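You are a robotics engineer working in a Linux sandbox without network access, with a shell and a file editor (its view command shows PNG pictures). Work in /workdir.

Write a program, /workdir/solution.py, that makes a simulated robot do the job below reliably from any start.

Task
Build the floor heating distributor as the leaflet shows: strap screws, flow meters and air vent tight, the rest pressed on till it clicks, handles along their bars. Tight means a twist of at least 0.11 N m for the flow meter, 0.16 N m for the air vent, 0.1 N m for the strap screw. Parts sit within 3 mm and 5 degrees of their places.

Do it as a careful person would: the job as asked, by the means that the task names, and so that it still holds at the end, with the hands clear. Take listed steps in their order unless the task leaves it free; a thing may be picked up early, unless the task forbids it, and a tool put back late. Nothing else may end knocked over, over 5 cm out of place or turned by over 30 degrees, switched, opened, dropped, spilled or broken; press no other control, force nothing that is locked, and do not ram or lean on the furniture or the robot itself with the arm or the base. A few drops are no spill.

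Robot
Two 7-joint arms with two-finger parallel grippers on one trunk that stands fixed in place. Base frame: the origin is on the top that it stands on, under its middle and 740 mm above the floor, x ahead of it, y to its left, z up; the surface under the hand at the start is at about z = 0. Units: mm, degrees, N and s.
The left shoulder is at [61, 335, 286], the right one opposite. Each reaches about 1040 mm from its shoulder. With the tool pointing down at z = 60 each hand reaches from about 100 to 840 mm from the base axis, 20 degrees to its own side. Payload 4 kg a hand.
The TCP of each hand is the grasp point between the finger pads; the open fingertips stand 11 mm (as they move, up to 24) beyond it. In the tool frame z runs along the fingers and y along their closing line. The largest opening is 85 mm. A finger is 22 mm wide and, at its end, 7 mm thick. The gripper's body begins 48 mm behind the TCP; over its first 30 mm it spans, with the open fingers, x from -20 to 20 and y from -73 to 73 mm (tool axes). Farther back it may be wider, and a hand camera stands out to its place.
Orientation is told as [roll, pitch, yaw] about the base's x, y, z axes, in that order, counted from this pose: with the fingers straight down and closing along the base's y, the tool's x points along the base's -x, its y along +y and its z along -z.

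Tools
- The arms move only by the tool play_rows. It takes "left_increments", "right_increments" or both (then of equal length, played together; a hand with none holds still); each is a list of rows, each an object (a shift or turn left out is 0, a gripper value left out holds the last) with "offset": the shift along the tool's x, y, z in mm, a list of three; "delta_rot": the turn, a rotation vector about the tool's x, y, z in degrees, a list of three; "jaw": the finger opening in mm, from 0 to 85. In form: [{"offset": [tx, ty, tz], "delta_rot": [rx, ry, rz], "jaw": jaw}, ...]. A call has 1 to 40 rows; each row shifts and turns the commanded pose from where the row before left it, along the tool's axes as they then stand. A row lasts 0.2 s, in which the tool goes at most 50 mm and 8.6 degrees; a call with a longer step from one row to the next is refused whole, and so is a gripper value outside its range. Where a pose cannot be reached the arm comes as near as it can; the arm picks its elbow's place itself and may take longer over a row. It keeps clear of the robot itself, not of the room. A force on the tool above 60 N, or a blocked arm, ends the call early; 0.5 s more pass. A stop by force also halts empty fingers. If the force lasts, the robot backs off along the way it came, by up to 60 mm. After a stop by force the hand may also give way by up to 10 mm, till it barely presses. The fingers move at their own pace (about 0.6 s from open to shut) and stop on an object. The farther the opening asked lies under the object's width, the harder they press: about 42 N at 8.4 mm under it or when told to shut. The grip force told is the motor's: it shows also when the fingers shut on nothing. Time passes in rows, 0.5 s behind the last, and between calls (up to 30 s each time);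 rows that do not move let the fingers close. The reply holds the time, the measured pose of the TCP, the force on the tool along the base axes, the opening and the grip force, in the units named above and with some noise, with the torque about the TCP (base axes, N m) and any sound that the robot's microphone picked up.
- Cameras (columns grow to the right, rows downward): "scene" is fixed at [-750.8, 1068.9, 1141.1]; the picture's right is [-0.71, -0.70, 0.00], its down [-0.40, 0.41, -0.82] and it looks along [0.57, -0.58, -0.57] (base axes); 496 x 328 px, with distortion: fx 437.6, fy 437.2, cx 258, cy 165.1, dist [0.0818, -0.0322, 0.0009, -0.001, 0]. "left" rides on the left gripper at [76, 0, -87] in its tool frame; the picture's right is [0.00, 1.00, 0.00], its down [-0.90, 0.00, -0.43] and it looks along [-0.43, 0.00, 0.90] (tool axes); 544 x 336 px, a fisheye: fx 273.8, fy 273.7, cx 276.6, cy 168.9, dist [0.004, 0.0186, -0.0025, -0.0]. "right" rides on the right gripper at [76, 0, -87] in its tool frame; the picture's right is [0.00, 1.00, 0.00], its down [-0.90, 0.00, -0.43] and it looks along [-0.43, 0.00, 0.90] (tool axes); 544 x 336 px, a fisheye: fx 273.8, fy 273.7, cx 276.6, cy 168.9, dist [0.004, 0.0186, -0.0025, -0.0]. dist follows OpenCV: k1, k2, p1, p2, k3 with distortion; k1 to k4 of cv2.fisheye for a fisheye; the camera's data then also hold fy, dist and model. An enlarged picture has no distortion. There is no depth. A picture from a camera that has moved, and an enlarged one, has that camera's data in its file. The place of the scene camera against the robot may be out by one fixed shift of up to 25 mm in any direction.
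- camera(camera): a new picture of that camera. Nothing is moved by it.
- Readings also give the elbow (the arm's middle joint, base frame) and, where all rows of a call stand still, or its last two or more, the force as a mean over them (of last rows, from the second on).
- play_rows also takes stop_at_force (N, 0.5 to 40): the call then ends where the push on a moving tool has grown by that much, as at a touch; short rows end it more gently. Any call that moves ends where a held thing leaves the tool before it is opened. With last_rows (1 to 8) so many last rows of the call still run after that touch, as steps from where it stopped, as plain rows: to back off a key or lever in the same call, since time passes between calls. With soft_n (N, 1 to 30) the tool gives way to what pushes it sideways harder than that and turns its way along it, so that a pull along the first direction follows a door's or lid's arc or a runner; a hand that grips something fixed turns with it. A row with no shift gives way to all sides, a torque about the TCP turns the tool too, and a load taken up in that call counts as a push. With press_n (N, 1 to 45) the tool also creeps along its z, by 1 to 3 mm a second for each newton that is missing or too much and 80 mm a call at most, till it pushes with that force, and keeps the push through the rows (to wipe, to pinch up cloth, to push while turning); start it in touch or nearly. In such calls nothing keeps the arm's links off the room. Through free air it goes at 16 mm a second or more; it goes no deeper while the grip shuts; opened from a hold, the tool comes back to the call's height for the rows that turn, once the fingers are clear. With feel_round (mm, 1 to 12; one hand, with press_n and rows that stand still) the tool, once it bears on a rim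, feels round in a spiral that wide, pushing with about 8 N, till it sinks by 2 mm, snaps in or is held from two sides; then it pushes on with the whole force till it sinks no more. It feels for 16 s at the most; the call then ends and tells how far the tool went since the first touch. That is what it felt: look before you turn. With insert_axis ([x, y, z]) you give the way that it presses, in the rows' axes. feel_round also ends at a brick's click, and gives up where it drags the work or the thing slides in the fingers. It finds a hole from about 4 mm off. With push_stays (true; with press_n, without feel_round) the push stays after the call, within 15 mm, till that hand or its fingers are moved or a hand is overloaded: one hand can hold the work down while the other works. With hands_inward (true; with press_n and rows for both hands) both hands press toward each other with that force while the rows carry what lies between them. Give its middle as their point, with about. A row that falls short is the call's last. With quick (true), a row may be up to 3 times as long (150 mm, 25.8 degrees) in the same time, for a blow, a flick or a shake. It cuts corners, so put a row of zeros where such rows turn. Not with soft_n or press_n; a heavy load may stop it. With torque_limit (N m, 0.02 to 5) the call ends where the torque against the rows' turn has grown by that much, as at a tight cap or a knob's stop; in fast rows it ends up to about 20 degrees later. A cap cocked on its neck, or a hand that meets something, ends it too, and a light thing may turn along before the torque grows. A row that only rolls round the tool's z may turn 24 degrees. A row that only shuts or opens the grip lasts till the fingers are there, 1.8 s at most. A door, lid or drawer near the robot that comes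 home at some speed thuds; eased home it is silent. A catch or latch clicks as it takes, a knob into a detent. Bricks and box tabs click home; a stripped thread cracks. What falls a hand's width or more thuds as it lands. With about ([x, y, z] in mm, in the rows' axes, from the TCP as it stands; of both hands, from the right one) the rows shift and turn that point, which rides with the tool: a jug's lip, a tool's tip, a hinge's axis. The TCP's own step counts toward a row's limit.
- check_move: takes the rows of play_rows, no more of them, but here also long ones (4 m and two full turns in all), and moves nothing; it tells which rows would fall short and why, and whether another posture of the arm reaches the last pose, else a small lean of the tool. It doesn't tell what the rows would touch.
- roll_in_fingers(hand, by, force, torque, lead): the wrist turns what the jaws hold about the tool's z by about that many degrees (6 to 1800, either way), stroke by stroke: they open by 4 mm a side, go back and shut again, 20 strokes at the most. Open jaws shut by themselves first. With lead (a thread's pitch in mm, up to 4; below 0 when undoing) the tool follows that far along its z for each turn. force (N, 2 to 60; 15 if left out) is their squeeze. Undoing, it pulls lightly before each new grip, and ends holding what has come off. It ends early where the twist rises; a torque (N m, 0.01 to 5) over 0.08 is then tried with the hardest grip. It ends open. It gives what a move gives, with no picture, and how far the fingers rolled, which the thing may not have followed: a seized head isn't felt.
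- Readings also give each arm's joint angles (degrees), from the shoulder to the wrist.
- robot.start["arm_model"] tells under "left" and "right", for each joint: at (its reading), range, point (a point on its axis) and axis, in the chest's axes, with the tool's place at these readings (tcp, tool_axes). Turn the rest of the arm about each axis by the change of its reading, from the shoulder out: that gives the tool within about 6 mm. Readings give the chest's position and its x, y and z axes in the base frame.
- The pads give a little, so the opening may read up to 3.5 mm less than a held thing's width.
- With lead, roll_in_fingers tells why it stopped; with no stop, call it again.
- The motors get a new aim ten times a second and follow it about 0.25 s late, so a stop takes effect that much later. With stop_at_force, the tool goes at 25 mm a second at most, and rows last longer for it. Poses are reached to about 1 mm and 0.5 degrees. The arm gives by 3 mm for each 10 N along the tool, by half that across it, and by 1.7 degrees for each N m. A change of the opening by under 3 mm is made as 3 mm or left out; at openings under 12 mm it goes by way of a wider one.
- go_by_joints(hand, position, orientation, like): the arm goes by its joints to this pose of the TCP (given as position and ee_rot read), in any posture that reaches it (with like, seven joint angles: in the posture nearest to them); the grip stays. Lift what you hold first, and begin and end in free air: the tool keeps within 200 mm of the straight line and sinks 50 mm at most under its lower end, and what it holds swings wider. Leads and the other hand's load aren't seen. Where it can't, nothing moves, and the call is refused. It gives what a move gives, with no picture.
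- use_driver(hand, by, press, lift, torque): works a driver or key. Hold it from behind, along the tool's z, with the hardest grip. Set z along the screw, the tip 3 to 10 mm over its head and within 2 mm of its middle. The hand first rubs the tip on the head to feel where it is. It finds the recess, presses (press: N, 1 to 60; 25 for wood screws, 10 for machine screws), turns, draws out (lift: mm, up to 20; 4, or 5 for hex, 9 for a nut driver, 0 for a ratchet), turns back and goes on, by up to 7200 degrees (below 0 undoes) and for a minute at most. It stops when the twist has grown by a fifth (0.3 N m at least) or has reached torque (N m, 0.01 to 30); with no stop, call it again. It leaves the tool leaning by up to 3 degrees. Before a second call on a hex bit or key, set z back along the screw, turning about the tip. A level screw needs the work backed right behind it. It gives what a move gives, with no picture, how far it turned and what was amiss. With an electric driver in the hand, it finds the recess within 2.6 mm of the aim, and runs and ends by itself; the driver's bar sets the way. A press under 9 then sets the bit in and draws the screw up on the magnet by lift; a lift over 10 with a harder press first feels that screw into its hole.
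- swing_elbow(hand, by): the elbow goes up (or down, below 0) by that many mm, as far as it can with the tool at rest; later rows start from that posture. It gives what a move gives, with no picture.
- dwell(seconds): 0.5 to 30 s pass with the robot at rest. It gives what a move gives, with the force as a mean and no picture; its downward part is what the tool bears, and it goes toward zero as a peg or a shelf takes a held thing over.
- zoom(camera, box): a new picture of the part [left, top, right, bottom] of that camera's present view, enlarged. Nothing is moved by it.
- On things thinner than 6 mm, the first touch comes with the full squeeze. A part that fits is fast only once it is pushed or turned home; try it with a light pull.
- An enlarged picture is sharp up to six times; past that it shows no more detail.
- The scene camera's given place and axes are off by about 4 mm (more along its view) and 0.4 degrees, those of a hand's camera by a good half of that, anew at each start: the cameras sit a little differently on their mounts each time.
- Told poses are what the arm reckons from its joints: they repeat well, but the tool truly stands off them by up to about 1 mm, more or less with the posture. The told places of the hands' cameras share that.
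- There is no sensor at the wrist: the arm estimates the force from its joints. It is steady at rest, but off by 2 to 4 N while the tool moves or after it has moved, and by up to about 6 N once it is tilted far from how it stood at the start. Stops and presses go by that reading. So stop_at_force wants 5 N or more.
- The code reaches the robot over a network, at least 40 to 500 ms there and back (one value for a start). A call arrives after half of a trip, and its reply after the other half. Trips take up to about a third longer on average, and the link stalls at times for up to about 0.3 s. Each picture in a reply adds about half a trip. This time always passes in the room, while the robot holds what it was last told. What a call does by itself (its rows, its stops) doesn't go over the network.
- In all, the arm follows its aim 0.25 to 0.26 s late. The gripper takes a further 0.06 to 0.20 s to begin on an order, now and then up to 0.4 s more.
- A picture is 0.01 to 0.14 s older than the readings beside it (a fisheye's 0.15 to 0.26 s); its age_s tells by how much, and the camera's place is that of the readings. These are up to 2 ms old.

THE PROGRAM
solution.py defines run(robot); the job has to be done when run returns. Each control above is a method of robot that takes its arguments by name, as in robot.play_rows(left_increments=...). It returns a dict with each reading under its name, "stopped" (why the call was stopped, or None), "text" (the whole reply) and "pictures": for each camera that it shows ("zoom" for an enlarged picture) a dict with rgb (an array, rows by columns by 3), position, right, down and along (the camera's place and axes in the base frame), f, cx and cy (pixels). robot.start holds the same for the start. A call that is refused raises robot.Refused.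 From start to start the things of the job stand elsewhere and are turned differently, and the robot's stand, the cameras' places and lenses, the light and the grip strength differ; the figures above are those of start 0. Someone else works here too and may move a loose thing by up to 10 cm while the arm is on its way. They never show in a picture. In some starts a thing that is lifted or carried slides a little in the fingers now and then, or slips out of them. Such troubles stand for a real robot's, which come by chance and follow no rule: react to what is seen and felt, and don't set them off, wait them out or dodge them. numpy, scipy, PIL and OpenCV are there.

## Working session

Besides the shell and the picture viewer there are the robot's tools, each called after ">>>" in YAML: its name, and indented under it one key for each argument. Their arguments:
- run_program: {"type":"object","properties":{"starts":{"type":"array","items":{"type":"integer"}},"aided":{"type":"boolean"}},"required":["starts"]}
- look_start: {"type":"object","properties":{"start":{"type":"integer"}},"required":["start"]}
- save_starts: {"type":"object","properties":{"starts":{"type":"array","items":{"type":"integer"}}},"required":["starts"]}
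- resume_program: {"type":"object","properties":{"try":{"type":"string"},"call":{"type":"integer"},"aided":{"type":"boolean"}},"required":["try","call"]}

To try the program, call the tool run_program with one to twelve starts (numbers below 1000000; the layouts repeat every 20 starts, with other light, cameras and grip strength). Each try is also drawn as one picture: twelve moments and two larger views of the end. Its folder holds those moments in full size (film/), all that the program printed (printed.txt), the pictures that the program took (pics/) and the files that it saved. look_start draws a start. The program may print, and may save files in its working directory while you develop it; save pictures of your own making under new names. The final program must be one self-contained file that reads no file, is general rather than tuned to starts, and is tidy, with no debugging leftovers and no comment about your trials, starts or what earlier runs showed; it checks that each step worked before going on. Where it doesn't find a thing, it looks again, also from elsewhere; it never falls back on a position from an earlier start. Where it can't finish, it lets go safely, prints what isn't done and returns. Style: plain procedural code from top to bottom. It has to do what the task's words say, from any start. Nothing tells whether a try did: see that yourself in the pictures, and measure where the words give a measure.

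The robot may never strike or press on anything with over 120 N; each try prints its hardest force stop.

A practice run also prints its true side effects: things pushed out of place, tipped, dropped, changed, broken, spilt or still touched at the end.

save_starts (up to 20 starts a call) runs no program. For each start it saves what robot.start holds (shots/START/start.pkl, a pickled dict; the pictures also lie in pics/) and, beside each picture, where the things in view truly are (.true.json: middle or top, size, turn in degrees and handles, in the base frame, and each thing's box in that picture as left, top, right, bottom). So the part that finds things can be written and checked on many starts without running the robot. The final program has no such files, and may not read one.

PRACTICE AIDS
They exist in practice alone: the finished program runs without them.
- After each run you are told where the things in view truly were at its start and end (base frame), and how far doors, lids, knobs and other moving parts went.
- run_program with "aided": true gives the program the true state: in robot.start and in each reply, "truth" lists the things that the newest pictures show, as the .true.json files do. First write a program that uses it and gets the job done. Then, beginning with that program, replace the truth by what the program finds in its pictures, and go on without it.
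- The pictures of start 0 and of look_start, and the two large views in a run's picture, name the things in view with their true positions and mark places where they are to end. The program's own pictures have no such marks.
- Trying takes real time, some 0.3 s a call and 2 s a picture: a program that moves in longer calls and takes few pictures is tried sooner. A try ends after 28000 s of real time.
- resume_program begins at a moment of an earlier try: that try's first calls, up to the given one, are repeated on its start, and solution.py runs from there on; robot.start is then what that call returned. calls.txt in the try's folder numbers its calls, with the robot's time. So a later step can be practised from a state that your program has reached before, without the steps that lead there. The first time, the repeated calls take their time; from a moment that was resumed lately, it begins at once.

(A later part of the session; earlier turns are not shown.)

```bash
cd /workdir; cat src/e1_look.py src/e2_find.py src/f_survey.py
```

```text
# ---------------------------------------------------------------- taking pictures

FISHEYE_F, FISHEYE_CENTRE, FISHEYE_SIZE = 273.8, np.array([276.6, 168.9]), np.array([544, 336])
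TURNS = np.array([0, 45, -45, 90, -90, 135, -135])


def snap(hand, point, size):
    """An enlarged picture about that many mm wide round a point, with a mask of what the robot leaves free."""
    x, y, z = apply(inverse(tool_of(hand) @ CAMERA), point)
    centre = FISHEYE_CENTRE + FISHEYE_F * np.arctan2(np.hypot(x, y), z) * unit(np.array([x, y]))
    half = min(FISHEYE_F * np.arctan(size / 2 / np.linalg.norm([x, y, z])), 160)
    centre = np.clip(centre, half, FISHEYE_SIZE - half)
    picture = call('zoom', camera=hand, box=np.r_[centre - half, centre + half].tolist())['pictures']['zoom']
    told = frame(picture['position'], picture['along'], picture['down'])
    view = {'hand': hand, 'told': told, 'pose': told @ STATE['mount'][hand], 'f': picture['f'],
            'centre': np.array([picture['cx'], picture['cy']]), 'rgb': np.asarray(picture['rgb'])}
    view['free'] = free_mask(view)
    return view


def free_mask(view):
    """1 where neither the arms nor the grippers hide the scene."""
    mask = np.zeros(view['rgb'].shape[:2], np.uint8)
    to_camera = inverse(view['pose'])
    for hand in HANDS:
        tool = tool_of(hand)
        pieces = [apply(tool, p['corners']) for p in finger_shape(round(opening_of(hand))) + PALM]
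        balls = skeleton(hand, joints_of(hand))[:20]
        pieces += [ball[:3] + ball[3] * unit(np.array(list(itertools.product((-1, 0, 1), repeat=3)))) for ball in balls]
        for corners in pieces + [p['corners'] for p in ROBOT_FEET]:
            if apply(to_camera, corners)[:, 2].min() > 5:
                cv2.fillConvexPoly(mask, cv2.convexHull(project(view, corners).round().astype(np.int32)), 1)
    mask[[0, -1]] = mask[:, [0, -1]] = 1
    return 1 - cv2.dilate(mask, np.ones((7, 7), np.uint8))


def sight_lines(hand, joints, targets):
    """The share of the targets that this arm's camera sees past the arms and the leaflet."""
    eye = (arm_pose(hand, joints)[0] @ CAMERA)[:3, 3]
    columns = [np.linspace([60, y, 0, 50], [60, y, 290, 50], 7) for y in (-330, 330)]
    balls = np.concatenate([skeleton(hand, joints)[:20], skeleton(OTHER[hand], joints_of(OTHER[hand]))] + columns)
    rays = targets - eye
    share = np.clip((balls[:, :3] - eye) @ rays.T / (rays ** 2).sum(1), 0, 1)
    seen = (np.linalg.norm(eye + share[..., None] * rays - balls[:, None, :3], axis=2) > balls[:, 3:]).all(0)
    for leaflet in things_of('leaflet'):
        local = inverse(leaflet['pose'])
        seen &= ~hidden(SHAPES['leaflet'], apply(local, targets), apply(local, eye))
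    return seen.mean()


def things_of(*kinds):
    return [thing for thing in STATE['things'] if thing['kind'] in kinds]


def viewpoint(point, distance, yaw, tilt):
    """The tool's pose that has the point in the picture above the fingers, seen from a tilt off the vertical."""
    sight = shift(*point) @ turn(Z, yaw) @ turn(Y, tilt) @ turn(Z, -90) @ turn(X, 180) @ shift(z=-distance)
    return sight @ inverse(CAMERA @ turn(X, 10))


def look_at(hand, point, size, distance=500, tilts=(0, 20, -20), turns=TURNS):
    """Goes to where the camera best sees the ground round a point, and takes a picture."""
    heights, points = airspace() + 2, load_skin(hand)
    targets = point + size / 2.6 * np.array(list(itertools.product((-1, 0, 1), (-1, 0, 1), [0])))
    outward, choices = heading(point - [60, SIDE[hand] * 330, 0]), []
    for tilt, aside in itertools.product(tilts, turns):
        goal = viewpoint(point, distance, outward + aside, tilt)
        joints = next((q for q in itertools.islice(postures(hand, goal), 2)
                       if free_posture(hand, q, heights, points)), None)
        if joints is not None:
            choices.append((sight_lines(hand, joints, targets) - 0.002 * len(choices), goal, joints))
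            if choices[-1][0] > 0.9:
                break
    for _, goal, joints in sorted(choices, key=lambda choice: -choice[0])[:3]:
        try:
            travel(hand, goal, joints)
        except Trouble:
            continue
        rest(hand, 1)
        return snap(hand, point, size)
    return None


# ---------------------------------------------------------------- finding things in pictures

COLOURS = ('red', 'brass', 'blue', 'steel', 'white', 'black', 'dull', 'ground', 'plate', 'wood', 'straight', 'slanted')


def above(values, level, width):
    return np.clip(0.5 + (values - level) / width, 0, 1)


def wood_colour(planes, free):
    """The colour of the table's wood all over a picture, carried across whatever else is in it."""
    small, free = planes[::8, ::8], free[::8, ::8] > 0
    warm = free & (np.abs(small[..., 1:] - [0.17, 0.29]) < [0.14, 0.11]).all(2)
    overall = np.median(small[warm], axis=0) if warm.sum() > 300 else [np.median(small[..., 0]), 0.19, 0.29]
    wood = overall = np.float32(overall) + np.zeros_like(small)
    for _ in range(3):
        weight = (free * np.exp(-(((small - wood) / np.float32([0.6, 0.05, 0.06])) ** 2).sum(2)))[..., None]
        wood = cv2.GaussianBlur(weight * small + 0.02 * overall, (0, 0), 6)
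        wood /= cv2.GaussianBlur(weight + 0.02, (0, 0), 6)[..., None]
    return cv2.resize(wood, planes.shape[1::-1])


def colour_maps(view):
    """At half size, from 0 to 255: how well each pixel agrees with each colour, and how edges run on the table."""
    if 'maps' not in view:
        planes = colour_planes(view['rgb'])
        light, reddish, yellowish = cv2.split(planes - wood_colour(planes, view['free']))
        red, brass = above(reddish, 0.22, 0.15), above(yellowish, 0.13, 0.12)
        blue = above(-yellowish, 0.35, 0.1) * above(-reddish, 0.12, 0.08)
        pale = above(-reddish, 0.06, 0.06) * above(-yellowish, 0.08, 0.08) * (1 - blue)
        ground = 1 - np.maximum.reduce([red, brass, blue, pale])
        gx, gy = gradients(view)
        edges = ((gx - 1j * gy) ** 2).sum(2) / ((gx * gx + gy * gy).sum(2) + 0.025 ** 2)
        edges *= np.exp(2j * np.radians(heading(view['pose'][:3, 0])))
        maps = [red, brass, blue, pale, pale * above(light, 0, 0.4), pale * above(-light, 0.1, 0.4),
                pale * above(-light, -0.12, 0.25), ground, ground * above(-yellowish, 0.09, 0.08),
                ground * above(yellowish, -0.09, 0.08), 0.5 + edges.real / 2, 0.5 + edges.imag / 2]
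        view['maps'] = np.dstack([cv2.pyrDown(np.uint8(255 * image)) for image in maps])
    return view['maps']


def colour_weights(shape, which, seen):
    """For an image of piece numbers: how much each pixel counts toward each colour; small patches count more."""
    colours = np.array([p['colour'] for p in shape] + ['any'])[which]
    masks = {colour: (colours == colour) & seen for colour in set(colours[seen]) - {'any'}}
    total = sum(np.sqrt(mask.sum()) for mask in masks.values())
    weights = {colour: 0.7 * mask / np.sqrt(mask.sum()) / total for colour, mask in masks.items()}
    rim = (cv2.dilate(np.uint8(which >= 0), np.ones((5, 5), np.uint8)) > 0) & (which < 0) & seen
    return {COLOURS.index(colour): w for colour, w in {**weights, 'ground': 0.3 * rim / max(rim.sum(), 1)}.items()}


def colour_score(view, kind, pose):
    """How well a picture's colours agree with a thing at this pose, and the share of it that is in view."""
    pixels = project(view, apply(pose, corners_of(SHAPES[kind])))
    pitch = max(np.sqrt(cv2.contourArea(cv2.convexHull(np.float32(pixels))) / 350), 1)
    grid = np.dstack(np.meshgrid(*[np.arange(low - 3 * pitch, high + 3 * pitch, pitch)
                                   for low, high in zip(pixels.min(0), pixels.max(0))]))
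    camera = inverse(pose) @ view['pose']
    rays = np.c_[(grid.reshape(-1, 2) - view['centre']) / view['f'], np.ones(grid.size // 2)] @ camera[:3, :3].T
    which = cast(SHAPES[kind], camera[:3, 3], rays)[1].reshape(grid.shape[:2])
    seen, values = sample(view['free'], grid) > 0, sample(colour_maps(view), grid / 2) / 255
    score = sum((weight * values[..., colour]).sum() for colour, weight in colour_weights(SHAPES[kind], which, seen).items())
    return score, (seen & (which >= 0)).sum() / max((which >= 0).sum(), 1)


@functools.cache
def pattern(kind, number, cell):
    """A resting thing seen from above: its level, and its pixels' weights for the colours and the edge directions."""
    shape, pose = SHAPES[kind], rested(kind, RESTS[kind][number][0])
    half = int(np.linalg.norm(apply(pose, corners_of(shape))[:, :2], axis=1).max() / cell) + 4
    grid = cell * np.dstack(np.meshgrid(*[np.arange(-half, half + 1.0)] * 2)).reshape(-1, 2)
    starts = apply(inverse(pose), np.c_[grid, np.full(len(grid), 300)])
    depth, which = cast(shape, starts, np.tile(-pose[2, :3], (len(grid), 1)))
    weights = colour_weights(shape, which.reshape(2 * half + 1, -1), np.ones((2 * half + 1,) * 2, bool))
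    points, way = outline(shape, apply(inverse(pose), [0, 0, 3000]), cell / 2)
    points, way = apply(pose, points), way @ pose[:3, :3].T
    edges = np.zeros((2 * half + 1,) * 2, complex)
    np.add.at(edges, tuple((points[:, 1::-1] / cell + half).round().astype(int).T),
              -(way[:, 0] + 1j * way[:, 1]) ** 2 / len(points))
    return np.median(300 - depth[which >= 0]), weights, edges


def mosaic(views, level, cell):
    """The views' maps laid side by side on a level (rows along y), and the place of the first cell."""
    spans = [on_plane(view, [[0, 0], [543, 0], [0, 543], [543, 543]], level)[:, :2] for view in views]
    spans = [np.clip([span.min(0), span.max(0)], [-130, -850], [800, 850]) // cell for span in spans]
    first, last = np.min(spans, axis=(0, 1)), np.max(spans, axis=(0, 1))
    total = np.full((*np.int32(last - first)[::-1] + 1, len(COLOURS)), 1e-9, np.float32)
    total[..., :-2], total[..., -2:], weights = 1e-9 * 100, 1e-9 * 128, total[..., :1].copy()
    for view, (low, high) in zip(views, spans):
        x, y = np.meshgrid(*[cell * np.arange(a, b + 1) for a, b in zip(low, high)])
        pixels = np.float32(project(view, np.dstack([x, y, np.full(x.shape, level)])))
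        weight = cv2.remap(view['free'], pixels, None, cv2.INTER_NEAREST) * np.exp(-((pixels - 272) ** 2).sum(2) / 1e4)
        blur = int(np.linalg.norm(pixels[0, 0] - pixels[0, min(1, len(x[0]) - 1)]) / 2 + 0.5) | 1
        window = tuple(slice(int(a), int(b) + 1) for a, b in zip(low - first, high - first))[::-1]
        total[window] += weight[..., None] * cv2.remap(cv2.blur(colour_maps(view), (min(blur, 9),) * 2), pixels / 2, None, 1)
        weights[window] += weight[..., None]
    total /= 255 * weights
    total[..., -2:] = 2 * total[..., -2:] - 1
    return total, first * cell


def on_table(spot, margin=0):
    """Whether a spot is on the top round the plate."""
    return all((np.abs(spot[:2] - apply(plate['pose'], [0, 0, 0])[:2]) < np.array([392, 604]) - margin).all()
               for plate in things_of('plate'))


def ground_at(spot):
    """The level of the table, or of the plate, at a spot."""
    return 12 * any((np.abs(apply(inverse(plate['pose']), [*spot[:2], 0])[:2]) < [95, 170]).all()
                    for plate in things_of('plate'))


def rough_matches(views, kinds, usual_only):
    """Places and turns on the table at which the kinds' patterns match the views."""
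    cell = float(np.interp(min(LENGTHS[kind] for kind in kinds), [20, 60, 200], [1.5, 2.5, 4]).round(1))
    cases = [(kind, number) for kind in kinds for number in range(1 if usual_only else len(RESTS[kind]))]
    matches = []
    for level in {round(pattern(*case, cell)[0] / 16) * 16 for case in cases}:
        maps, corner = mosaic(views, level, cell)
        size = [cv2.getOptimalDFTSize(n + int(max(LENGTHS[kind] for kind in kinds) / cell) + 12) for n in maps.shape[:2]]
        spectrum = functools.cache(lambda colour: scipy.fft.rfft2(maps[..., colour], size))
        for kind, number in cases:
            height, weights, edges = pattern(kind, number, cell)
            if round(height / 16) * 16 != level:
                continue
            turned, period = RESTS[kind][number]
            share = 0.75 if kind in ('cradle', 'block') else 0.3
            best, best_yaw = np.zeros((2, *maps.shape[:2]), np.float32)
            for yaw in np.arange(0, max(period, 1), np.clip(400 * cell / LENGTHS[kind], 5, 20)):
                spin = cv2.getRotationMatrix2D((len(edges) // 2,) * 2, 180 - yaw, 1)
                spun = 1.6 * share * edges * np.exp(2j * np.radians(yaw))
                kernels = {**{colour: (1 - share) * w for colour, w in weights.items()}, -2: spun.real, -1: spun.imag}
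                score = scipy.fft.irfft2(sum(spectrum(colour) * scipy.fft.rfft2(cv2.warpAffine(np.float32(k), spin, k.shape), size)
                                             for colour, k in kernels.items()), size)
                score = score[len(edges) // 2:, len(edges) // 2:][:len(best), :best.shape[1]]
                best_yaw[score > best] = yaw
                best = np.maximum(best, score)
            peaks = np.argwhere((best == cv2.dilate(best, np.ones((7, 7), np.uint8))) & (best > 0.45))
            peaks = [(peak, corner + cell * peak[::-1]) for peak in sorted(peaks, key=lambda p: -best[tuple(p)])[:300]]
            matches += [{'kind': kind, 'rest': number, 'score': best[tuple(peak)],
                         'pose': rested(kind, turn(Z, best_yaw[tuple(peak)]) @ turned, *spot, ground_at(spot))}
                        for peak, spot in peaks if on_table(spot)][:12]
    return sorted(matches, key=lambda match: -match['score'])


def footprint(thing):
    return cv2.convexHull(np.float32(apply(thing['pose'], corners_of(SHAPES[thing['kind']]))[:, :2]))


def clash(a, b):
    """Whether two things would take up much the same place."""
    if np.linalg.norm(middle_of(a) - middle_of(b)) > (LENGTHS[a['kind']] + LENGTHS[b['kind']]) / 2:
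        return False
    prints = footprint(a), footprint(b)
    return cv2.intersectConvexConvex(*prints)[0] > 0.45 * min(map(cv2.contourArea, prints))


def best_views(views, thing, count):
    """The views that show most of a thing, nearest to their middle."""
    corners = apply(thing['pose'], corners_of(SHAPES[thing['kind']]))
    merits = [(sample(view['free'], project(view, corners)) > 0).mean()
              - np.linalg.norm(project(view, middle_of(thing)) - 272) / 1500 for view in views]
    return [views[k] for k in np.argsort(merits)[::-1][:count] if merits[k] > max(merits) - 0.3]


def likeness(views, kind, pose, edges):
    """From 0 to 1: how surely the views show this thing at this pose, given the score of its edges."""
    colours, shares = np.transpose([colour_score(view, kind, pose) for view in views])
    return edges ** 0.35 * (colours @ shares) / (shares.sum() + 1e-9) * min(1, shares.max() + 0.3)


def refined(match, views):
    """A rough match fitted to the edges in the views that show it best."""
    kind, big = match['kind'], LENGTHS[match['kind']] > 100
    views = best_views(views, match, 4 if 'bar' in kind else 2)
    pose, edges = fit(views[:2], SHAPES[kind], match['pose'], range(6) if 'bar' in kind else (0, 1, 5),
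                      (8, 5, 3, 1.5) if big else (4, 2.5, 1.5), count=300 if big else 150)
    return {'kind': kind, 'pose': pose, 'score': likeness(views, kind, pose, edges) * 0.93 ** bool(match['rest'])}


def without(view, things):
    """The view with these things masked out, but for the plate's flat and what is of wood."""
    free = view['free'].copy()
    for thing in things:
        for p in SHAPES[thing['kind']]:
            corners = apply(thing['pose'], p['corners'])
            if p['colour'] not in ('plate', 'wood') and apply(inverse(view['pose']), corners)[:, 2].min() > 5:
                hull = cv2.convexHull(project(view, corners).round().astype(np.int32))
                cv2.fillConvexPoly(free, hull, 0)
                cv2.polylines(free, [hull], True, 0, 30 if thing['kind'] == 'leaflet' else 3)
    colour_maps(view)
    return {**view, 'free': free}


def identify(views, wanted, known=(), usual_only=False, least=0.45):
    """Up to the wanted number of each kind of thing that the views show besides the known ones."""
    views, found = [without(view, known) for view in views], []
    matches = rough_matches(views, list(wanted), usual_only)
    for _ in range(sum(wanted.values()) + 8):
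        sure = [thing['kind'] for thing in found if thing['score'] > 0.68]
        first = next((m for m in matches if sure.count(m['kind']) < wanted[m['kind']]), None)
        if first is None:
            break
        rivals = [m for m in matches if m['score'] > first['score'] - 0.2 and clash(m, first)]
        tries = rivals[:4] + [{**m, 'pose': shift(*middle_of(m)) @ turn(Z, 180) @ shift(*-middle_of(m)) @ m['pose']}
                              for m in rivals[:2] if RESTS[m['kind']][m['rest']][1] == 360]
        best = max((refined(m, views) for m in tries), key=lambda thing: thing['score'])
        matches = [m for m in matches if not any(m is r for r in rivals) and not (best['score'] > 0.55 and clash(m, best))]
        found.append(best)
    kept = []
    for thing in sorted(found, key=lambda t: -t['score']):
        if (thing['score'] > least and not any(clash(thing, other) for other in kept)
                and sum(other['kind'] == thing['kind'] for other in kept) < wanted[thing['kind']]):
            kept.append(thing)
    return kept


def calibrate(hand, views, plate):
    """Finds how a camera sits on its mount, and the plate, so that the plate's edges agree in all its views."""
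    for reach in (5, 3, 2, 1.2, 0.8):
        for view in views:
            view['pose'] = view['told'] @ STATE['mount'][hand]
        found = [edge_search(view, SHAPES['plate'], plate['pose'], reach, 900) for view in views]
        slides = [twisted(plate['pose'], 0.1 * np.eye(6)[k]) for k in (0, 1, 5)]
        slopes = [10 * edge_slopes(view, f, slides + [twisted(view['pose'], -0.1 * step) for step in np.eye(6)])
                  for view, f in zip(views, found)]
        change = solve_edges(found, slopes, reach, np.r_[0.1, 0.1, 0.1, 1, 1, 1, 20, 20, 20])
        plate['pose'] = plate['pose'] @ shift(*change[:2]) @ turn(Z, change[2])
        STATE['mount'][hand] = STATE['mount'][hand] @ twisted(np.eye(4), change[3:])
    return edge_score(found)


def find_leaflet(views, plate):
    """The leaflet stands somewhere behind the plate and faces it."""
    views = sorted(views, key=lambda view: np.linalg.norm(view['pose'][:2, 3] - apply(plate, [150, 0, 0])[:2]))[:3]
    guesses = [plate @ shift(x, y) for x in range(140, 280, 20) for y in range(-90, 91, 30)]
    guess = max(guesses, key=lambda pose: sum(colour_score(view, 'leaflet', pose)[0] for view in views))
    return {'kind': 'leaflet', 'pose': fit(views, SHAPES['leaflet'], guess, (0, 1), (20, 12, 6, 3))[0]}


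# ---------------------------------------------------------------- getting to know the table

def nearer_hand(point):
    return 'left' if point[1] > 0 else 'right'


def use(hand):
    """Gets the other arm out of the way."""
    park(OTHER[hand])
    return hand


def find_plate():
    views = []
    for (x, y), hand in itertools.product(((330, 110), (250, 330), (450, 330)), HANDS):
        views += filter(None, [look_at(use(hand), np.array([x, SIDE[hand] * y, 10]), 620)])
        found = identify(views, {'plate': 1}, least=0.33) if hand == HANDS[-1] else []
        for plate in found:
            plate['pose'] = plate['pose'] @ turn(Z, 180 * (plate['pose'][0, 0] < 0))
            return plate
    raise Trouble('the plate was not found')


def calibrate_at(hand, plate):
    """Looks at the brackets from many sides, to learn how the camera sits."""
    views = []
    for side, distance, tilt, aside in ((1, 230, 0, 0), (1, 230, 25, 80), (-1, 260, -20, 60), (0, 450, 0, 120),
                                        (1, 230, 0, 160), (0, 450, 15, -60), (-1, 260, 20, -45), (1, 230, -25, -100)):
        point = apply(plate['pose'], [0, 92 * side * SIDE[hand], 55])
        views += filter(None, [look_at(hand, point, 0.85 * distance, distance, (tilt, 0, 20, -20),
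                                       aside + np.array([0, 20, -20, 40, -40]))])
    keep_views('cal_' + hand, views)  #dev
    score = calibrate(hand, views, plate)
    log('cal', hand, len(views), STATE['mount'][hand][:3, 3].round(2), rotvec(STATE['mount'][hand]).round(2), round(score, 2), plate['pose'][:3, 3].round(1))  #dev
    if len(views) < 4 or score < 0.3:
        STATE['mount'][hand] = np.eye(4)


def tour(hand, staggered=False):
    """Close and wide views of a hand's half of the table."""
    close, wide, back = [], [], 95 * staggered
    for row, y in enumerate(np.array([95, 285, 475, 665]) - back):
        for x in (np.array([60, 250, 440, 630]) + back)[::(-1) ** row]:
            point = np.array([x, SIDE[hand] * y, 10.0])
            if on_table(point, -70) and (view := look_at(hand, point, 270, turns=TURNS + 70 * staggered)):
                close.append(view)
                if 150 < x < 540 and y < 500:
                    wide.append(snap(hand, point, 600))
    return close, wide


def survey():
    """Finds the plate, the parts, and all else that stands on the table."""
    plate = find_plate()
    STATE['things'].append(plate)
    close, wide = [], []
    for hand in HANDS[::-1]:
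        calibrate_at(use(hand), plate)
        for views, more in zip((close, wide), tour(hand)):
            views += more
    keep_views('small', close); keep_views('wide', wide)  #dev
    STATE['things'] = [plate, find_leaflet(wide, plate['pose'])]
    for views, kinds, usual_only, least in (
            (wide, ('flow bar', 'return bar', 'driver'), False, 0.45), (wide, ('cradle', 'cradle'), True, 0.72),
            (close, ('strap',), True, 0.45),
            (close, ('flow meter', 'actuator', 'air vent', 'thermometer', 'red handle', 'blue handle', 'lock ring',
                     'block'), True, 0.42),
            (close, ('screw', 'cap'), True, 0.38)):
        wanted = {kind: COUNTS.get(kind, kinds.count(kind)) for kind in kinds}
        STATE['things'] += identify(views, wanted, STATE['things'], usual_only, least)
    log('survey', *[f"{t['kind']}{middle_of(t).round().astype(int).tolist()}{t.get('score', 0):.2f}".replace(' ', '') for t in STATE['things']])  #dev
    return plate


def look_round(kind, point, others, least=0.5):
    """Looks for a thing of a kind near a point, from two sides."""
    views = []
    for hand, turns in ((nearer_hand(point), TURNS), (nearer_hand(point), TURNS + 100), (nearer_hand(-point), TURNS)):
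        if len(views) < 2:
            views += filter(None, [look_at(use(hand), point, 260 + LENGTHS[kind], 450, turns=turns)])
    return views and identify(views, {kind: 1}, others, least=least)


def search(kind, near=None):
    """Finds one more part of a kind: round where it was last, else anywhere on the table."""
    found = [] if near is None else look_round(kind, near, standing())
    for staggered, hand in itertools.product((True, False), HANDS if near is None or near[1] > 0 else HANDS[::-1]):
        if not found:
            close, wide = tour(use(hand), staggered)
            found = identify(wide if LENGTHS[kind] > 200 else close, {kind: 1}, standing(), least=0.42)
    if not found:
        raise Trouble(f'no {kind} was found')
    log('found', kind, middle_of(found[0]).round(), found[0]['pose'][2, :3].round(1), round(found[0]['score'], 2))  #dev
    STATE['things'] += found


def forget(part):
    """Drops a part from what is known, but for where to look for it first."""
    STATE['things'] = [thing for thing in STATE['things'] if thing is not part]
    STATE['last seen'][part['kind']] = middle_of(part) * [1, 1, 0]


def settled(part):
    """The nearest pose in which a part lies flat."""
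    turned, middle = shift(*-part['pose'][:3, 3]) @ part['pose'], middle_of(part)
    up = turned[:3, :3] @ resting_up(part['kind'], turned[2, :3])
    return rested(part['kind'], tipped(up, Z) @ turned, *middle[:2], ground_at(middle))


def measure(part, views):
    """Fits a loose part to close views, lying flat unless they show otherwise; says how surely it is there."""
    kind, shape = part['kind'], SHAPES[part['kind']]
    views = [without(view, standing(but=part)) for view in views]
    pose, edges = fit(views, shape, part['pose'], (0, 1, 5), (5, 3, 2, 1))
    if len(views) > 1:
        flat = fit(views, shape, settled({**part, 'pose': pose}), (0, 1, 5), (3, 2, 1))
        propped = fit(views, shape, pose, range(6), (6, 4, 2.5, 1.5, 1))
        log('  flat %.2f propped %.2f' % (flat[1], propped[1]), (middle_of({**part, 'pose': propped[0]}) - middle_of({**part, 'pose': flat[0]})).round(1), round(angle_between(propped[0][2, :3], flat[0][2, :3]), 1), quiet=True)  #dev
        pose, edges = propped if 'bar' in kind or propped[1] > flat[1] + 0.1 else flat
    part['pose'] = pose
    sure = likeness(views[-1:], kind, pose, edges)
    log('  measure', kind, middle_of(part).round(1), round(sure, 2), quiet=True); draw('m_' + kind, views[-1], [part])  #dev
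    return sure
```

```bash
cd /workdir; cat src/g_plan.py src/h_handle.py
```

```text
# ---------------------------------------------------------------- planning how to take a part to its seat

def bar_pinches(top):
    return [((x, 0, 0), Y, 34, 15, 'fit') for x in (-10, -45)] + [((0, 0, top / 2 - 19.6), Z, top + 39.2, 11, 'any')]


# Where a part can be pinched: the point between the pads, the closing line (None: any line across the axis), the
# width there, how far the fingertips go past the point, and the use: to fit the part, or with the pads' edge alone.
HANDLE_PINCHES = [((0, 0, 7), Y, 18, 5, 'fit'), ((-26, 0, 14), Y, 6, 5, 'edge'), ((0, 0, 7), Z, 14, 5, 'any')]
PINCHES = {
    'flow bar': bar_pinches(26.5), 'return bar': bar_pinches(25),
    'strap': [((0, y, 13.4), X, 18, 2, 'fit') for y in (-27, 27)] + [((0, 0, 12.8), Z, 4, 6, 'any')],
    'screw': [((0, 0, 17.5), None, 10.5, 3, 'fit'), ((0, 0, -2.5), None, 5, 2, 'edge'), ((0, 0, 10), Z, 20, 4, 'any')],
    'flow meter': [((0, 0, 45), None, 15, 15, 'fit'), ((0, 0, 8), None, 25, 10, 'any'), ((0, 0, 30), Z, 61, 8, 'any')],
    'lock ring': [((0, 0, 7.5), None, 29, 5.5, 'fit'), ((0, 0, 7.5), Z, 15, 8, 'any')],
    'actuator': [((0, 0, 35), None, 40, 7, 'fit'), ((0, 0, 12), None, 40, 12, 'any'), ((0, 0, 26), Z, 52, 8, 'any')],
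    'thermometer': [((0, 0, 19), None, 40, 7, 'fit'), ((0, 0, 13), Z, 26.5, 8, 'any')],
    'air vent': [((0, 0, 35), None, 32, 8, 'fit'), ((0, 0, 11), None, 32, 12, 'any'), ((0, 0, 26), Z, 53, 8, 'any')],
    'cap': [((0, 0, 8), None, 13, 6, 'fit'), ((0, 0, 11), None, 13, 3, 'fit'), ((0, 0, -6), None, 13, 5, 'edge')],
    'red handle': HANDLE_PINCHES, 'blue handle': HANDLE_PINCHES,
}
PITCHES = (0, 15, -15, 30, -30, 42, -42, 52, -52)
PAD = 11.0


def descent(hand, low, rise):
    """A posture, that far above a pose, from which the arm can come straight down to it; or None."""
    high = shift(z=rise) @ low
    if not 255 < np.linalg.norm(wrist_reach(hand, low)) < 715:
        return None
    for joints in itertools.islice(postures(hand, high), 3):
        track = rehearse(hand, joints, between(high, low))
        if track and all(ball_gap(*np.split(skeleton(hand, q)[:31], [8, 22])[::2]) > 5 for q in (joints, track[-1])):
            return joints
    return None


def awkwardness(hand, tool):
    """Grows as the arm has to fold up or stretch out, and as the wrist has to twist."""
    reach = wrist_reach(hand, tool)
    twist = abs(wrap(heading(tool[:3, 0]) - heading(reach)))
    return (max(0, 300 - np.linalg.norm(reach)) / 30 + max(0, np.linalg.norm(reach) - 560) / 60
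            + twist / 400 + max(0, twist - 130) / 20)


def pinch_poses(part):
    """Each way to pinch a part where it lies, and by how much the tool may be raised from there."""
    pose, axis = part['pose'], part['pose'][:3, 2]
    down = -axis if axis[2] > 0.94 else -Z
    for number, (point, line, width, depth, purpose) in enumerate(PINCHES[part['kind']]):
        if line is None and abs(axis[2]) > 0.9:
            lines = [unit(np.cross(axis, turn(Z, yaw)[:3, 0])) for yaw in range(0, 360, 15)]
        else:
            lines = [s * (unit(np.cross(axis, Z)) if line is None else pose[:3, :3] @ line) for s in (1, -1)]
        for closing, pitch in itertools.product(lines, [0] if purpose == 'edge' else PITCHES):
            if line is Z and abs(closing[2]) < 0.25 and LENGTHS[part['kind']] < 100:
                closing = unit(closing * [1, 1, 0])
            if abs(closing[2]) < 0.6:
                tool = frame(apply(pose, point) + (PAD - depth) * Z, down - closing * (down @ closing), closing)
                tool = tool @ turn(Y, pitch) @ shift(z=PAD - fingertip(width))
                spare = max((PAD - min(depth - 1.5, 2.5)) / np.abs(tool[2, :3]).max() - (PAD - depth), 2)
                yield {'tool': tool, 'width': width, 'spare': spare, 'cost': abs(pitch) / 12 + number / 10,
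                       'direct': purpose == 'fit' and angle_between(tool[:3, 2], -axis) < 3}


def rough_pinches(part):
    """Ways to take a small part anyhow, which will do to get it out of a corner."""
    corners, middle = apply(part['pose'], corners_of(SHAPES[part['kind']])), middle_of(part)
    for yaw, offset in itertools.product(range(0, 360, 15), (0, 5, -5, 9, -9) if LENGTHS[part['kind']] < 55 else ()):
        tool = shift(*middle[:2], corners[:, 2].min() + 1) @ turn(Z, yaw) @ DOWN
        across = apply(inverse(tool), corners)[:, 1]
        width = float(np.ptp(across).round())
        yield {'tool': tool @ shift(offset, (across.min() + across.max()) / 2, -fingertip(width)), 'width': width,
               'spare': middle[2] - corners[:, 2].min() - 3, 'cost': 8 + abs(offset) / 4, 'direct': False, 'rough': True}


def pinch_options(part, others):
    """The pinches for which the gripper has room; tight ones cost more."""
    own, heights, poses = height_map([part]), height_map(others), [*pinch_poses(part), *rough_pinches(part)]
    for margin, slack, cost in ((6, 9, 0), (3, 5, 1.5), (1, 2.5, 4)):
        around = widened(heights, margin)
        both, cramped = np.maximum(around, own), []
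        for pinch in poses:
            opening = min(round(pinch['width'] + 2 * slack), 85)
            lack = 0.8 - min(gap(both, apply(pinch['tool'], gripper_skin(opening))),
                             gap(around, apply(pinch['tool'], gripper_skin(round(pinch['width'])))))
            if lack < pinch['spare']:
                yield {**pinch, 'tool': shift(z=max(lack, 0)) @ pinch['tool'], 'opening': opening,
                       'cost': pinch['cost'] + cost + max(lack, 0) / 5}
            if lack > min(pinch['spare'], 2):
                cramped.append(pinch)
        poses = cramped


def place_of(seat):
    return seat['host']['part']['pose'] @ seat['local']


def plan_seating(hand, part, seat):
    """The turn about the seat's axis at which this hand can best set the part on it; or None."""
    if angle_between(part['grasp'][:3, 2], -Z) > 15:
        return None
    if 'maps' not in seat:
        heights = height_map([thing for thing in standing() if thing.get('seat') or thing['kind'] not in COUNTS])
        seat['maps'] = [widened(heights, margin) for margin in (6, 0)]
    tools = {spin: place_of(seat) @ turn(Z, spin) @ inverse(part['grasp']) for spin in range(0, 360, SPINS[part['kind']])}
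    for heights, spin in itertools.product(seat['maps'], sorted(tools, key=lambda s: awkwardness(hand, tools[s]))):
        if (gap(heights, apply(tools[spin], gripper_skin(round(part['width'] + 8)))) > -2.5
                and descent(hand, tools[spin], 80) is not None):
            return spin
    return None


def grippers_clear(giver_opening, taker_opening, relative):
    """Whether the taker can come to this pose in the giver's frame, and the giver back off, without touching."""
    for pose in [relative @ shift(z=-back) for back in (0, 15, 30, 60)] + [shift(z=back) @ relative for back in (20, 50)]:
        points = apply(pose, gripper_skin(round(taker_opening)))
        for p in finger_shape(round(giver_opening)) + PALM:
            if ((points @ p['planes'][:, :3].T + p['planes'][:, 3]).max(1) < 1.0).any():
                return False
    return True


def meeting(giver, relative):
    """Where the giver's tool goes for a handover, and the postures of both arms; or None."""
    apart = SIDE[giver] * (relative[:3, 2] - Z)
    up = -(relative[:3, 2] + Z) + 0.05 * X
    local = frame(apply(relative, [0, 0, 20]) / 2, up - unit(apart) * (up @ unit(apart)), apart)
    for spot, yaw in itertools.product(((340, 0, 240), (390, 0, 280)), (0, 25, -25)):
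        tool = shift(*spot) @ turn(Z, yaw) @ inverse(local)
        far = tool @ relative @ shift(z=-130)
        first = next((q for q in itertools.islice(postures(giver, tool), 3)
                      if rehearse(giver, q, between(tool, tool @ shift(z=-130)))), None)
        second = next((q for q in itertools.islice(postures(OTHER[giver], far), 3)
                       if rehearse(OTHER[giver], q, between(far, tool @ relative))), None)
        if first is not None and second is not None:
            return tool, first, second
    return None


def plan_handover(giver, part, seat):
    """How the other hand can take the part along its axis so as to fit it; or None."""
    if angle_between(part['grasp'][:3, 2], -Z) < 70:
        return None
    for (point, line, width, depth, purpose), sign in itertools.product(PINCHES[part['kind']], (1, -1)):
        closing = sign * (np.cross(Z, part['grasp'][1, :3] + 1e-3) if line is None else line)
        hold = frame(point + (fingertip(width) - depth) * Z, -Z, closing)
        if (purpose == 'fit'
                and all(grippers_clear(part['width'] + more, width + more, part['grasp'] @ hold) for more in (0, 12))
                and plan_seating(OTHER[giver], {**part, 'grasp': inverse(hold), 'width': width}, seat) is not None
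                and (place := meeting(giver, part['grasp'] @ hold))):
            return {'hold': hold, 'width': width, 'meeting': place}
    return None


def plan_pick(part, seat, others):
    """The best hand and pinch for a part: one that leads to its seat if there is any; or None."""
    options = [{**option, 'hand': hand} for option in pinch_options(part, others) for hand in HANDS]
    for option in options:
        option['cost'] += awkwardness(option['hand'], option['tool']) + 6 * sum(
            hand == option['hand'] and miss(tool, option['tool']) < 12 for hand, tool in part.get('tried', []))
    best = None
    for option in sorted(options, key=lambda o: o['cost']):
        if best and (seat is None or option['cost'] > best['cost'] + 4):
            break
        hand, held = option['hand'], {**part, 'grasp': inverse(option['tool']) @ part['pose'], 'width': option['width']}
        leads_on = option['direct'] or angle_between(held['grasp'][:3, 2], -Z) >= 70 and not option.get('rough')
        if (leads_on or not best) and descent(hand, option['tool'], 110) is not None:
            if seat and leads_on and (plan_seating(hand, held, seat) is not None if option['direct'] else plan_handover(hand, held, seat)):
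                return {**option, 'leads on': True}
            best = best or {**option, 'leads on': False}
    return best


def plan_spot(hand, part):
    """A pose of the tool that lays the held part on a free spot, where both hands can reach it if that can be."""
    level = DOWN @ part['grasp']
    level = tipped(level[:3, :3] @ resting_up(part['kind'], part['up']), Z, 54) @ shift(*-level[:3, 3]) @ level
    heights, plate = widened(height_map(standing()), 22), things_of('plate')[0]['pose'][:2, 3]
    spots = np.array([spot for spot in itertools.product(range(120, 680, 20), range(-760, 760, 20)) if on_table(spot, 60)])
    reaches = np.linalg.norm(spots[:, None] - [[60, 335], [60, -335]], axis=2)
    costs = (np.linalg.norm(spots - tool_of(hand)[:2, 3], axis=1) + 8 * np.maximum(290 - reaches, 0).sum(1)
             + 3 * np.maximum(reaches - 600, 0).sum(1) + 8 * np.maximum(60 - (np.abs(spots - plate) - [95, 170]).max(1), 0))
    costs += 300 * (widened(heights, 60)[tuple((spots - MAP_CORNER).T)] > 60)
    turns = [rested(part['kind'], turn(Z, yaw) @ level) for yaw in range(0, 360, 30)]
    points = gripper_skin(round(min(part['width'] + 10, 85)))
    for spot in spots[np.argsort(costs)]:
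        poses = [shift(*spot) @ pose for pose in turns]
        poses = [pose for pose in poses if gap(heights, apply(pose, SKINS[part['kind']][::3]) * [1, 1, 0]) == 0]
        for tool in sorted((pose @ inverse(part['grasp']) for pose in poses), key=lambda t: awkwardness(hand, t)):
            lack = 0.5 - gap(heights, apply(tool, points))
            if lack < 8 and descent(hand, tool, 110) is not None:
                return shift(z=max(lack, 0)) @ tool
    raise Trouble(f'there is no free spot for the {part["kind"]}')


# ---------------------------------------------------------------- picking up, handing over and putting down

def holder(part):
    return next((hand for hand in HANDS if STATE['held'][hand] is part), None)


def held_pose(hand):
    """Brings the pose of what a hand holds up to date."""
    part = STATE['held'][hand]
    part['pose'] = tool_of(hand) @ part['grasp']
    return part['pose']


def frame_size(part):
    return min(LENGTHS[part['kind']] * 1.15 + 50, 380)


def come_over(hand, low):
    """Travels to a pose clear above a low one, in a posture that can go down to it."""
    rise = max(20, 4 - gap(airspace(), apply(low, load_skin(hand))))
    posture = descent(hand, low, rise)
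    if posture is None:
        raise Trouble(f'the {hand} hand cannot reach there')
    travel(hand, shift(z=rise) @ low, posture)


def feel_way(hand, goal, force=6, gentle=14):
    """Goes straight to a pose, slowly at the end, and stops at a touch; returns how far it stayed off."""
    way = STATE['aim'][hand][:3, 3] - goal[:3, 3]
    poses, near = [goal], STATE['aim'][hand]
    if np.linalg.norm(way) > gentle:
        near = shift(*unit(way) * gentle) @ goal
        poses = between(STATE['aim'][hand], near, 5) + between(near, goal, 2.01) + poses
    else:
        poses = between(near, goal, 2.01) + poses
    play(hand, poses, stop_at_force=force)
    return (tool_of(hand)[:3, 3] - goal[:3, 3]) @ unit(way)


def grips(hand, width):
    return max(width - 4.5, 1.5) < opening_of(hand) < width + 3.5


def take(hand, part, width, rough=False):
    """Shuts the fingers on a part that lies between them."""
    set_jaws(hand, 0)
    width = min(opening_of(hand), width) if rough else width
    log('  grip', hand, opening_of(hand), 'of', width, quiet=True)  #dev
    if not grips(hand, width):
        opened = opening_of(hand)
        set_jaws(hand, max(opened, width) + 12)
        raise Trouble(f'the fingers shut to {opened:.0f} mm on the {part["kind"]}')
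    grasp = inverse(tool_of(hand)) @ part['pose']
    STATE['held'] = {other: part if other == hand else None for other in HANDS}
    part.update(grasp=grasp, width=width, rough=rough)


def let_go(hand, more=10):
    part = STATE['held'][hand]
    held_pose(hand)
    set_jaws(hand, part['width'] + more)
    STATE['held'][hand] = None


def pick(part, seat):
    """Looks closely at a loose part and picks it up."""
    plan = plan_pick(part, seat, standing(but=part))
    hand = use(plan['hand'] if plan else nearer_hand(middle_of(part)))
    set_jaws(hand, 85)
    first = look_at(hand, middle_of(part), frame_size(part), 170 + 0.6 * frame_size(part), (0, 15, -15, 30))
    if first and measure(part, [first]) < 0.45:
        forget(part)
        raise Trouble(f'the {part["kind"]} is not where it was')
    plan = plan_pick(part, seat, standing(but=part))
    if plan is None:
        raise Trouble(f'there is no room to take the {part["kind"]}')
    hand = use(plan['hand'])
    log('pick', part['kind'], hand, middle_of(part).round(), 'cost %.1f' % plan['cost'], 'tilt %.0f' % angle_between(plan['tool'][:3, 2], -Z), plan['leads on'])  #dev
    set_jaws(hand, plan['opening'])
    part.setdefault('tried', []).append((hand, plan['tool']))
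    come_over(hand, plan['tool'])
    above = max(12 - gap(widened(height_map([part]), 30), apply(plan['tool'], load_skin(hand))), 20)
    if tool_of(hand)[2, 3] > plan['tool'][2, 3] + above + 25 and feel_way(hand, shift(z=above) @ plan['tool'], 8, 0) > 5:
        raise Trouble(f'something is in the way to the {part["kind"]}')
    rest(hand, 1)
    views = [view for view in (first, snap(hand, middle_of(part), frame_size(part))) if view]
    if measure(part, views) < 0.4:
        raise Trouble(f'the {part["kind"]} has moved')
    options = [option for option in pinch_options(part, standing(but=part)) if abs(option['width'] - plan['width']) < 3]
    pinch = min(options, key=lambda option: miss(option['tool'], plan['tool']) + option['cost'] / 10, default=None)
    if pinch is None or miss(pinch['tool'], plan['tool']) > 10:
        part['tried'].pop()
        raise Trouble(f'the {part["kind"]} lies otherwise than thought')
    move(hand, shift(z=tool_of(hand)[2, 3] - pinch['tool'][2, 3]) @ pinch['tool'], jaw=pinch['opening'], within=1)
    if (left := feel_way(hand, pinch['tool'], 8)) > 2:
        raise Trouble(f'the fingers met something {left:.0f} mm over the {part["kind"]}')
    part['up'] = part['pose'][2, :3].copy()
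    take(hand, part, pinch['width'], pinch.get('rough'))
    part['grasp'] = centred(inverse(pinch['tool']) @ part['pose'], part['grasp'])
    part['tried'].pop()
    move(hand, shift(z=12) @ pinch['tool'], 4)
    back_out(hand, airspace())
    if plan['leads on']:
        check_hold(hand)


def centred(planned, found):
    """The fingers bring a part to their middle and in line; along the pads it stays as it was found."""
    return shift(*(found - planned)[:3, 3] * [1, 0, 1]) @ planned


def check_hold(hand):
    """Makes sure that a hand still holds its part, and measures anew how it does where the part has slid."""
    part = STATE['held'][hand]
    if not grips(hand, part['width']):
        raise Trouble(f'the {part["kind"]} is not held as it was')
    rest(hand, 1)
    pose, shape = held_pose(hand), SHAPES[part['kind']]
    view = snap(hand, middle_of(part), frame_size(part))
    across = frame([0, 0, 0], middle_of(part) - view['pose'][:3, 3], tool_of(hand)[:3, 1])
    seen, edges = fit([view], shape, pose, (0, 1, 4), (4, 2, 1), across)
    moved = np.linalg.norm(np.cross(apply(seen - pose, corners_of(shape)), across[:3, 2]), axis=1).max()
    log('  hold', part['kind'], 'moved %.1f edges %.2f' % (moved, edges), 'w', opening_of(hand), (inverse(across)[:3, :3] @ (middle_of({**part, 'pose': seen}) - middle_of(part))).round(1), rotvec(inverse(across) @ seen @ inverse(pose) @ across).round(1), quiet=True); draw('h_' + part['kind'], view, [part])  #dev
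    if moved > 1.5 + LENGTHS[part['kind']] / 100 or edges < 0.2:
        remeasure_hold(hand, view)


def remeasure_hold(hand, view):
    """Finds how a part lies between the pads, with the other hand's camera as a second eye."""
    part, tool = STATE['held'][hand], tool_of(hand)
    side = look_at(OTHER[hand], middle_of(part), frame_size(part) + 20, 280, (55, -55, 40, -40), TURNS[:5])
    views, middle = [view, side] if side else [view], inverse(tool) @ part['pose'] @ shift(*MIDDLES[part['kind']])
    guesses = [tool @ shift(x, 0, z) @ twisted(shift(*middle[:3, 3]), [0, 0, 0, 0, tilt, 0]) @ part['grasp']
               for x, z, tilt in ((0, 0, 0), (6, 0, 0), (-6, 0, 0), (0, 0, 15), (0, 0, -15), (0, 7, 0), (0, -7, 0))]
    pose, edges = max((fit(views, SHAPES[part['kind']], guess, (0, 2, 4), (6, 4, 2, 1), tool) for guess in guesses),
                      key=lambda fitted: fitted[1])
    log('slid', part['kind'], (inverse(tool) @ pose @ shift(*MIDDLES[part['kind']]) - middle)[:3, 3].round(1), rotvec(inverse(tool) @ pose @ inverse(part['grasp'])).round(1), round(edges, 2), len(views)); [draw('s_' + part['kind'], v, [{**part, 'pose': pose}]) for v in views]  #dev
    if edges > 0.2:
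        part['grasp'] = inverse(tool) @ pose
    park(OTHER[hand])


def hand_over(giver, plan):
    """Passes a part to the other hand, which takes it along its axis."""
    taker, part, hold = OTHER[giver], STATE['held'][giver], plan['hold']
    tool, giver_posture, taker_posture = plan['meeting']
    park(taker)
    travel(giver, tool, giver_posture)
    set_jaws(taker, plan['width'] + 12)
    travel(taker, held_pose(giver) @ hold @ shift(z=-130), taker_posture)
    move(taker, part['pose'] @ hold @ shift(z=-42))
    views = [snap(hand, middle_of(part), frame_size(part)) for hand in HANDS]
    pose, edges = fit(views, SHAPES[part['kind']], held_pose(giver), range(5), (6, 4, 2, 1), part['pose'])
    log('  meet', part['kind'], (inverse(part['pose'] @ hold) @ pose @ hold)[:3, 3].round(1), round(angle_between(pose[:3, 2], part['pose'][:3, 2]), 1), round(edges, 2), quiet=True); [draw('o_' + part['kind'], v, [{**part, 'pose': pose}]) for v in views]  #dev
    if edges > 0.2:
        part.update(pose=pose, grasp=inverse(tool_of(giver)) @ pose)
    if not grips(giver, part['width']) or not grippers_clear(part['width'], plan['width'], part['grasp'] @ hold):
        raise Trouble(f'the {part["kind"]} has slid too far to be handed over')
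    move(taker, part['pose'] @ hold @ shift(z=-42), within=1)
    if feel_way(taker, part['pose'] @ hold, 7, 8) > 2:
        raise Trouble(f'the {taker} hand met something at the handover')
    giver_width = part['width']
    take(taker, part, plan['width'])
    part.update(grasp=centred(inverse(hold), part['grasp']), up=Z)
    set_jaws(giver, giver_width + 12)
    move(giver, STATE['aim'][giver] @ shift(z=-130), 25)
    park(giver)


def put_aside(hand):
    """Lays what a hand holds on a free spot."""
    tool = plan_spot(use(hand), STATE['held'][hand])
    log('aside', STATE['held'][hand]['kind'], tool[:3, 3].round())  #dev
    come_over(hand, tool)
    feel_way(hand, shift(z=-0.5) @ tool, 5)
    part = STATE['held'][hand]
    let_go(hand)
    part['pose'] = settled(part)
    back_out(hand, airspace())


def recover():
    """After a trouble: notes what has been lost, and gets the hands up and apart."""
    for hand in HANDS:
        part = STATE['held'][hand]
        if part and opening_of(hand) < max(0.3 * part['width'], 1.5):
            held_pose(hand)
            STATE['held'][hand] = None
            forget(part)
        elif part:
            part['width'] = part['width'] if grips(hand, part['width']) else opening_of(hand)
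    if ball_gap(*(skeleton(hand, joints_of(hand)) for hand in HANDS)) < 30:
        for hand in HANDS:
            if not STATE['held'][hand]:
                move(hand, STATE['aim'][hand] @ shift(z=-130), 25)
    for hand in HANDS:
        back_out(hand, airspace())
```

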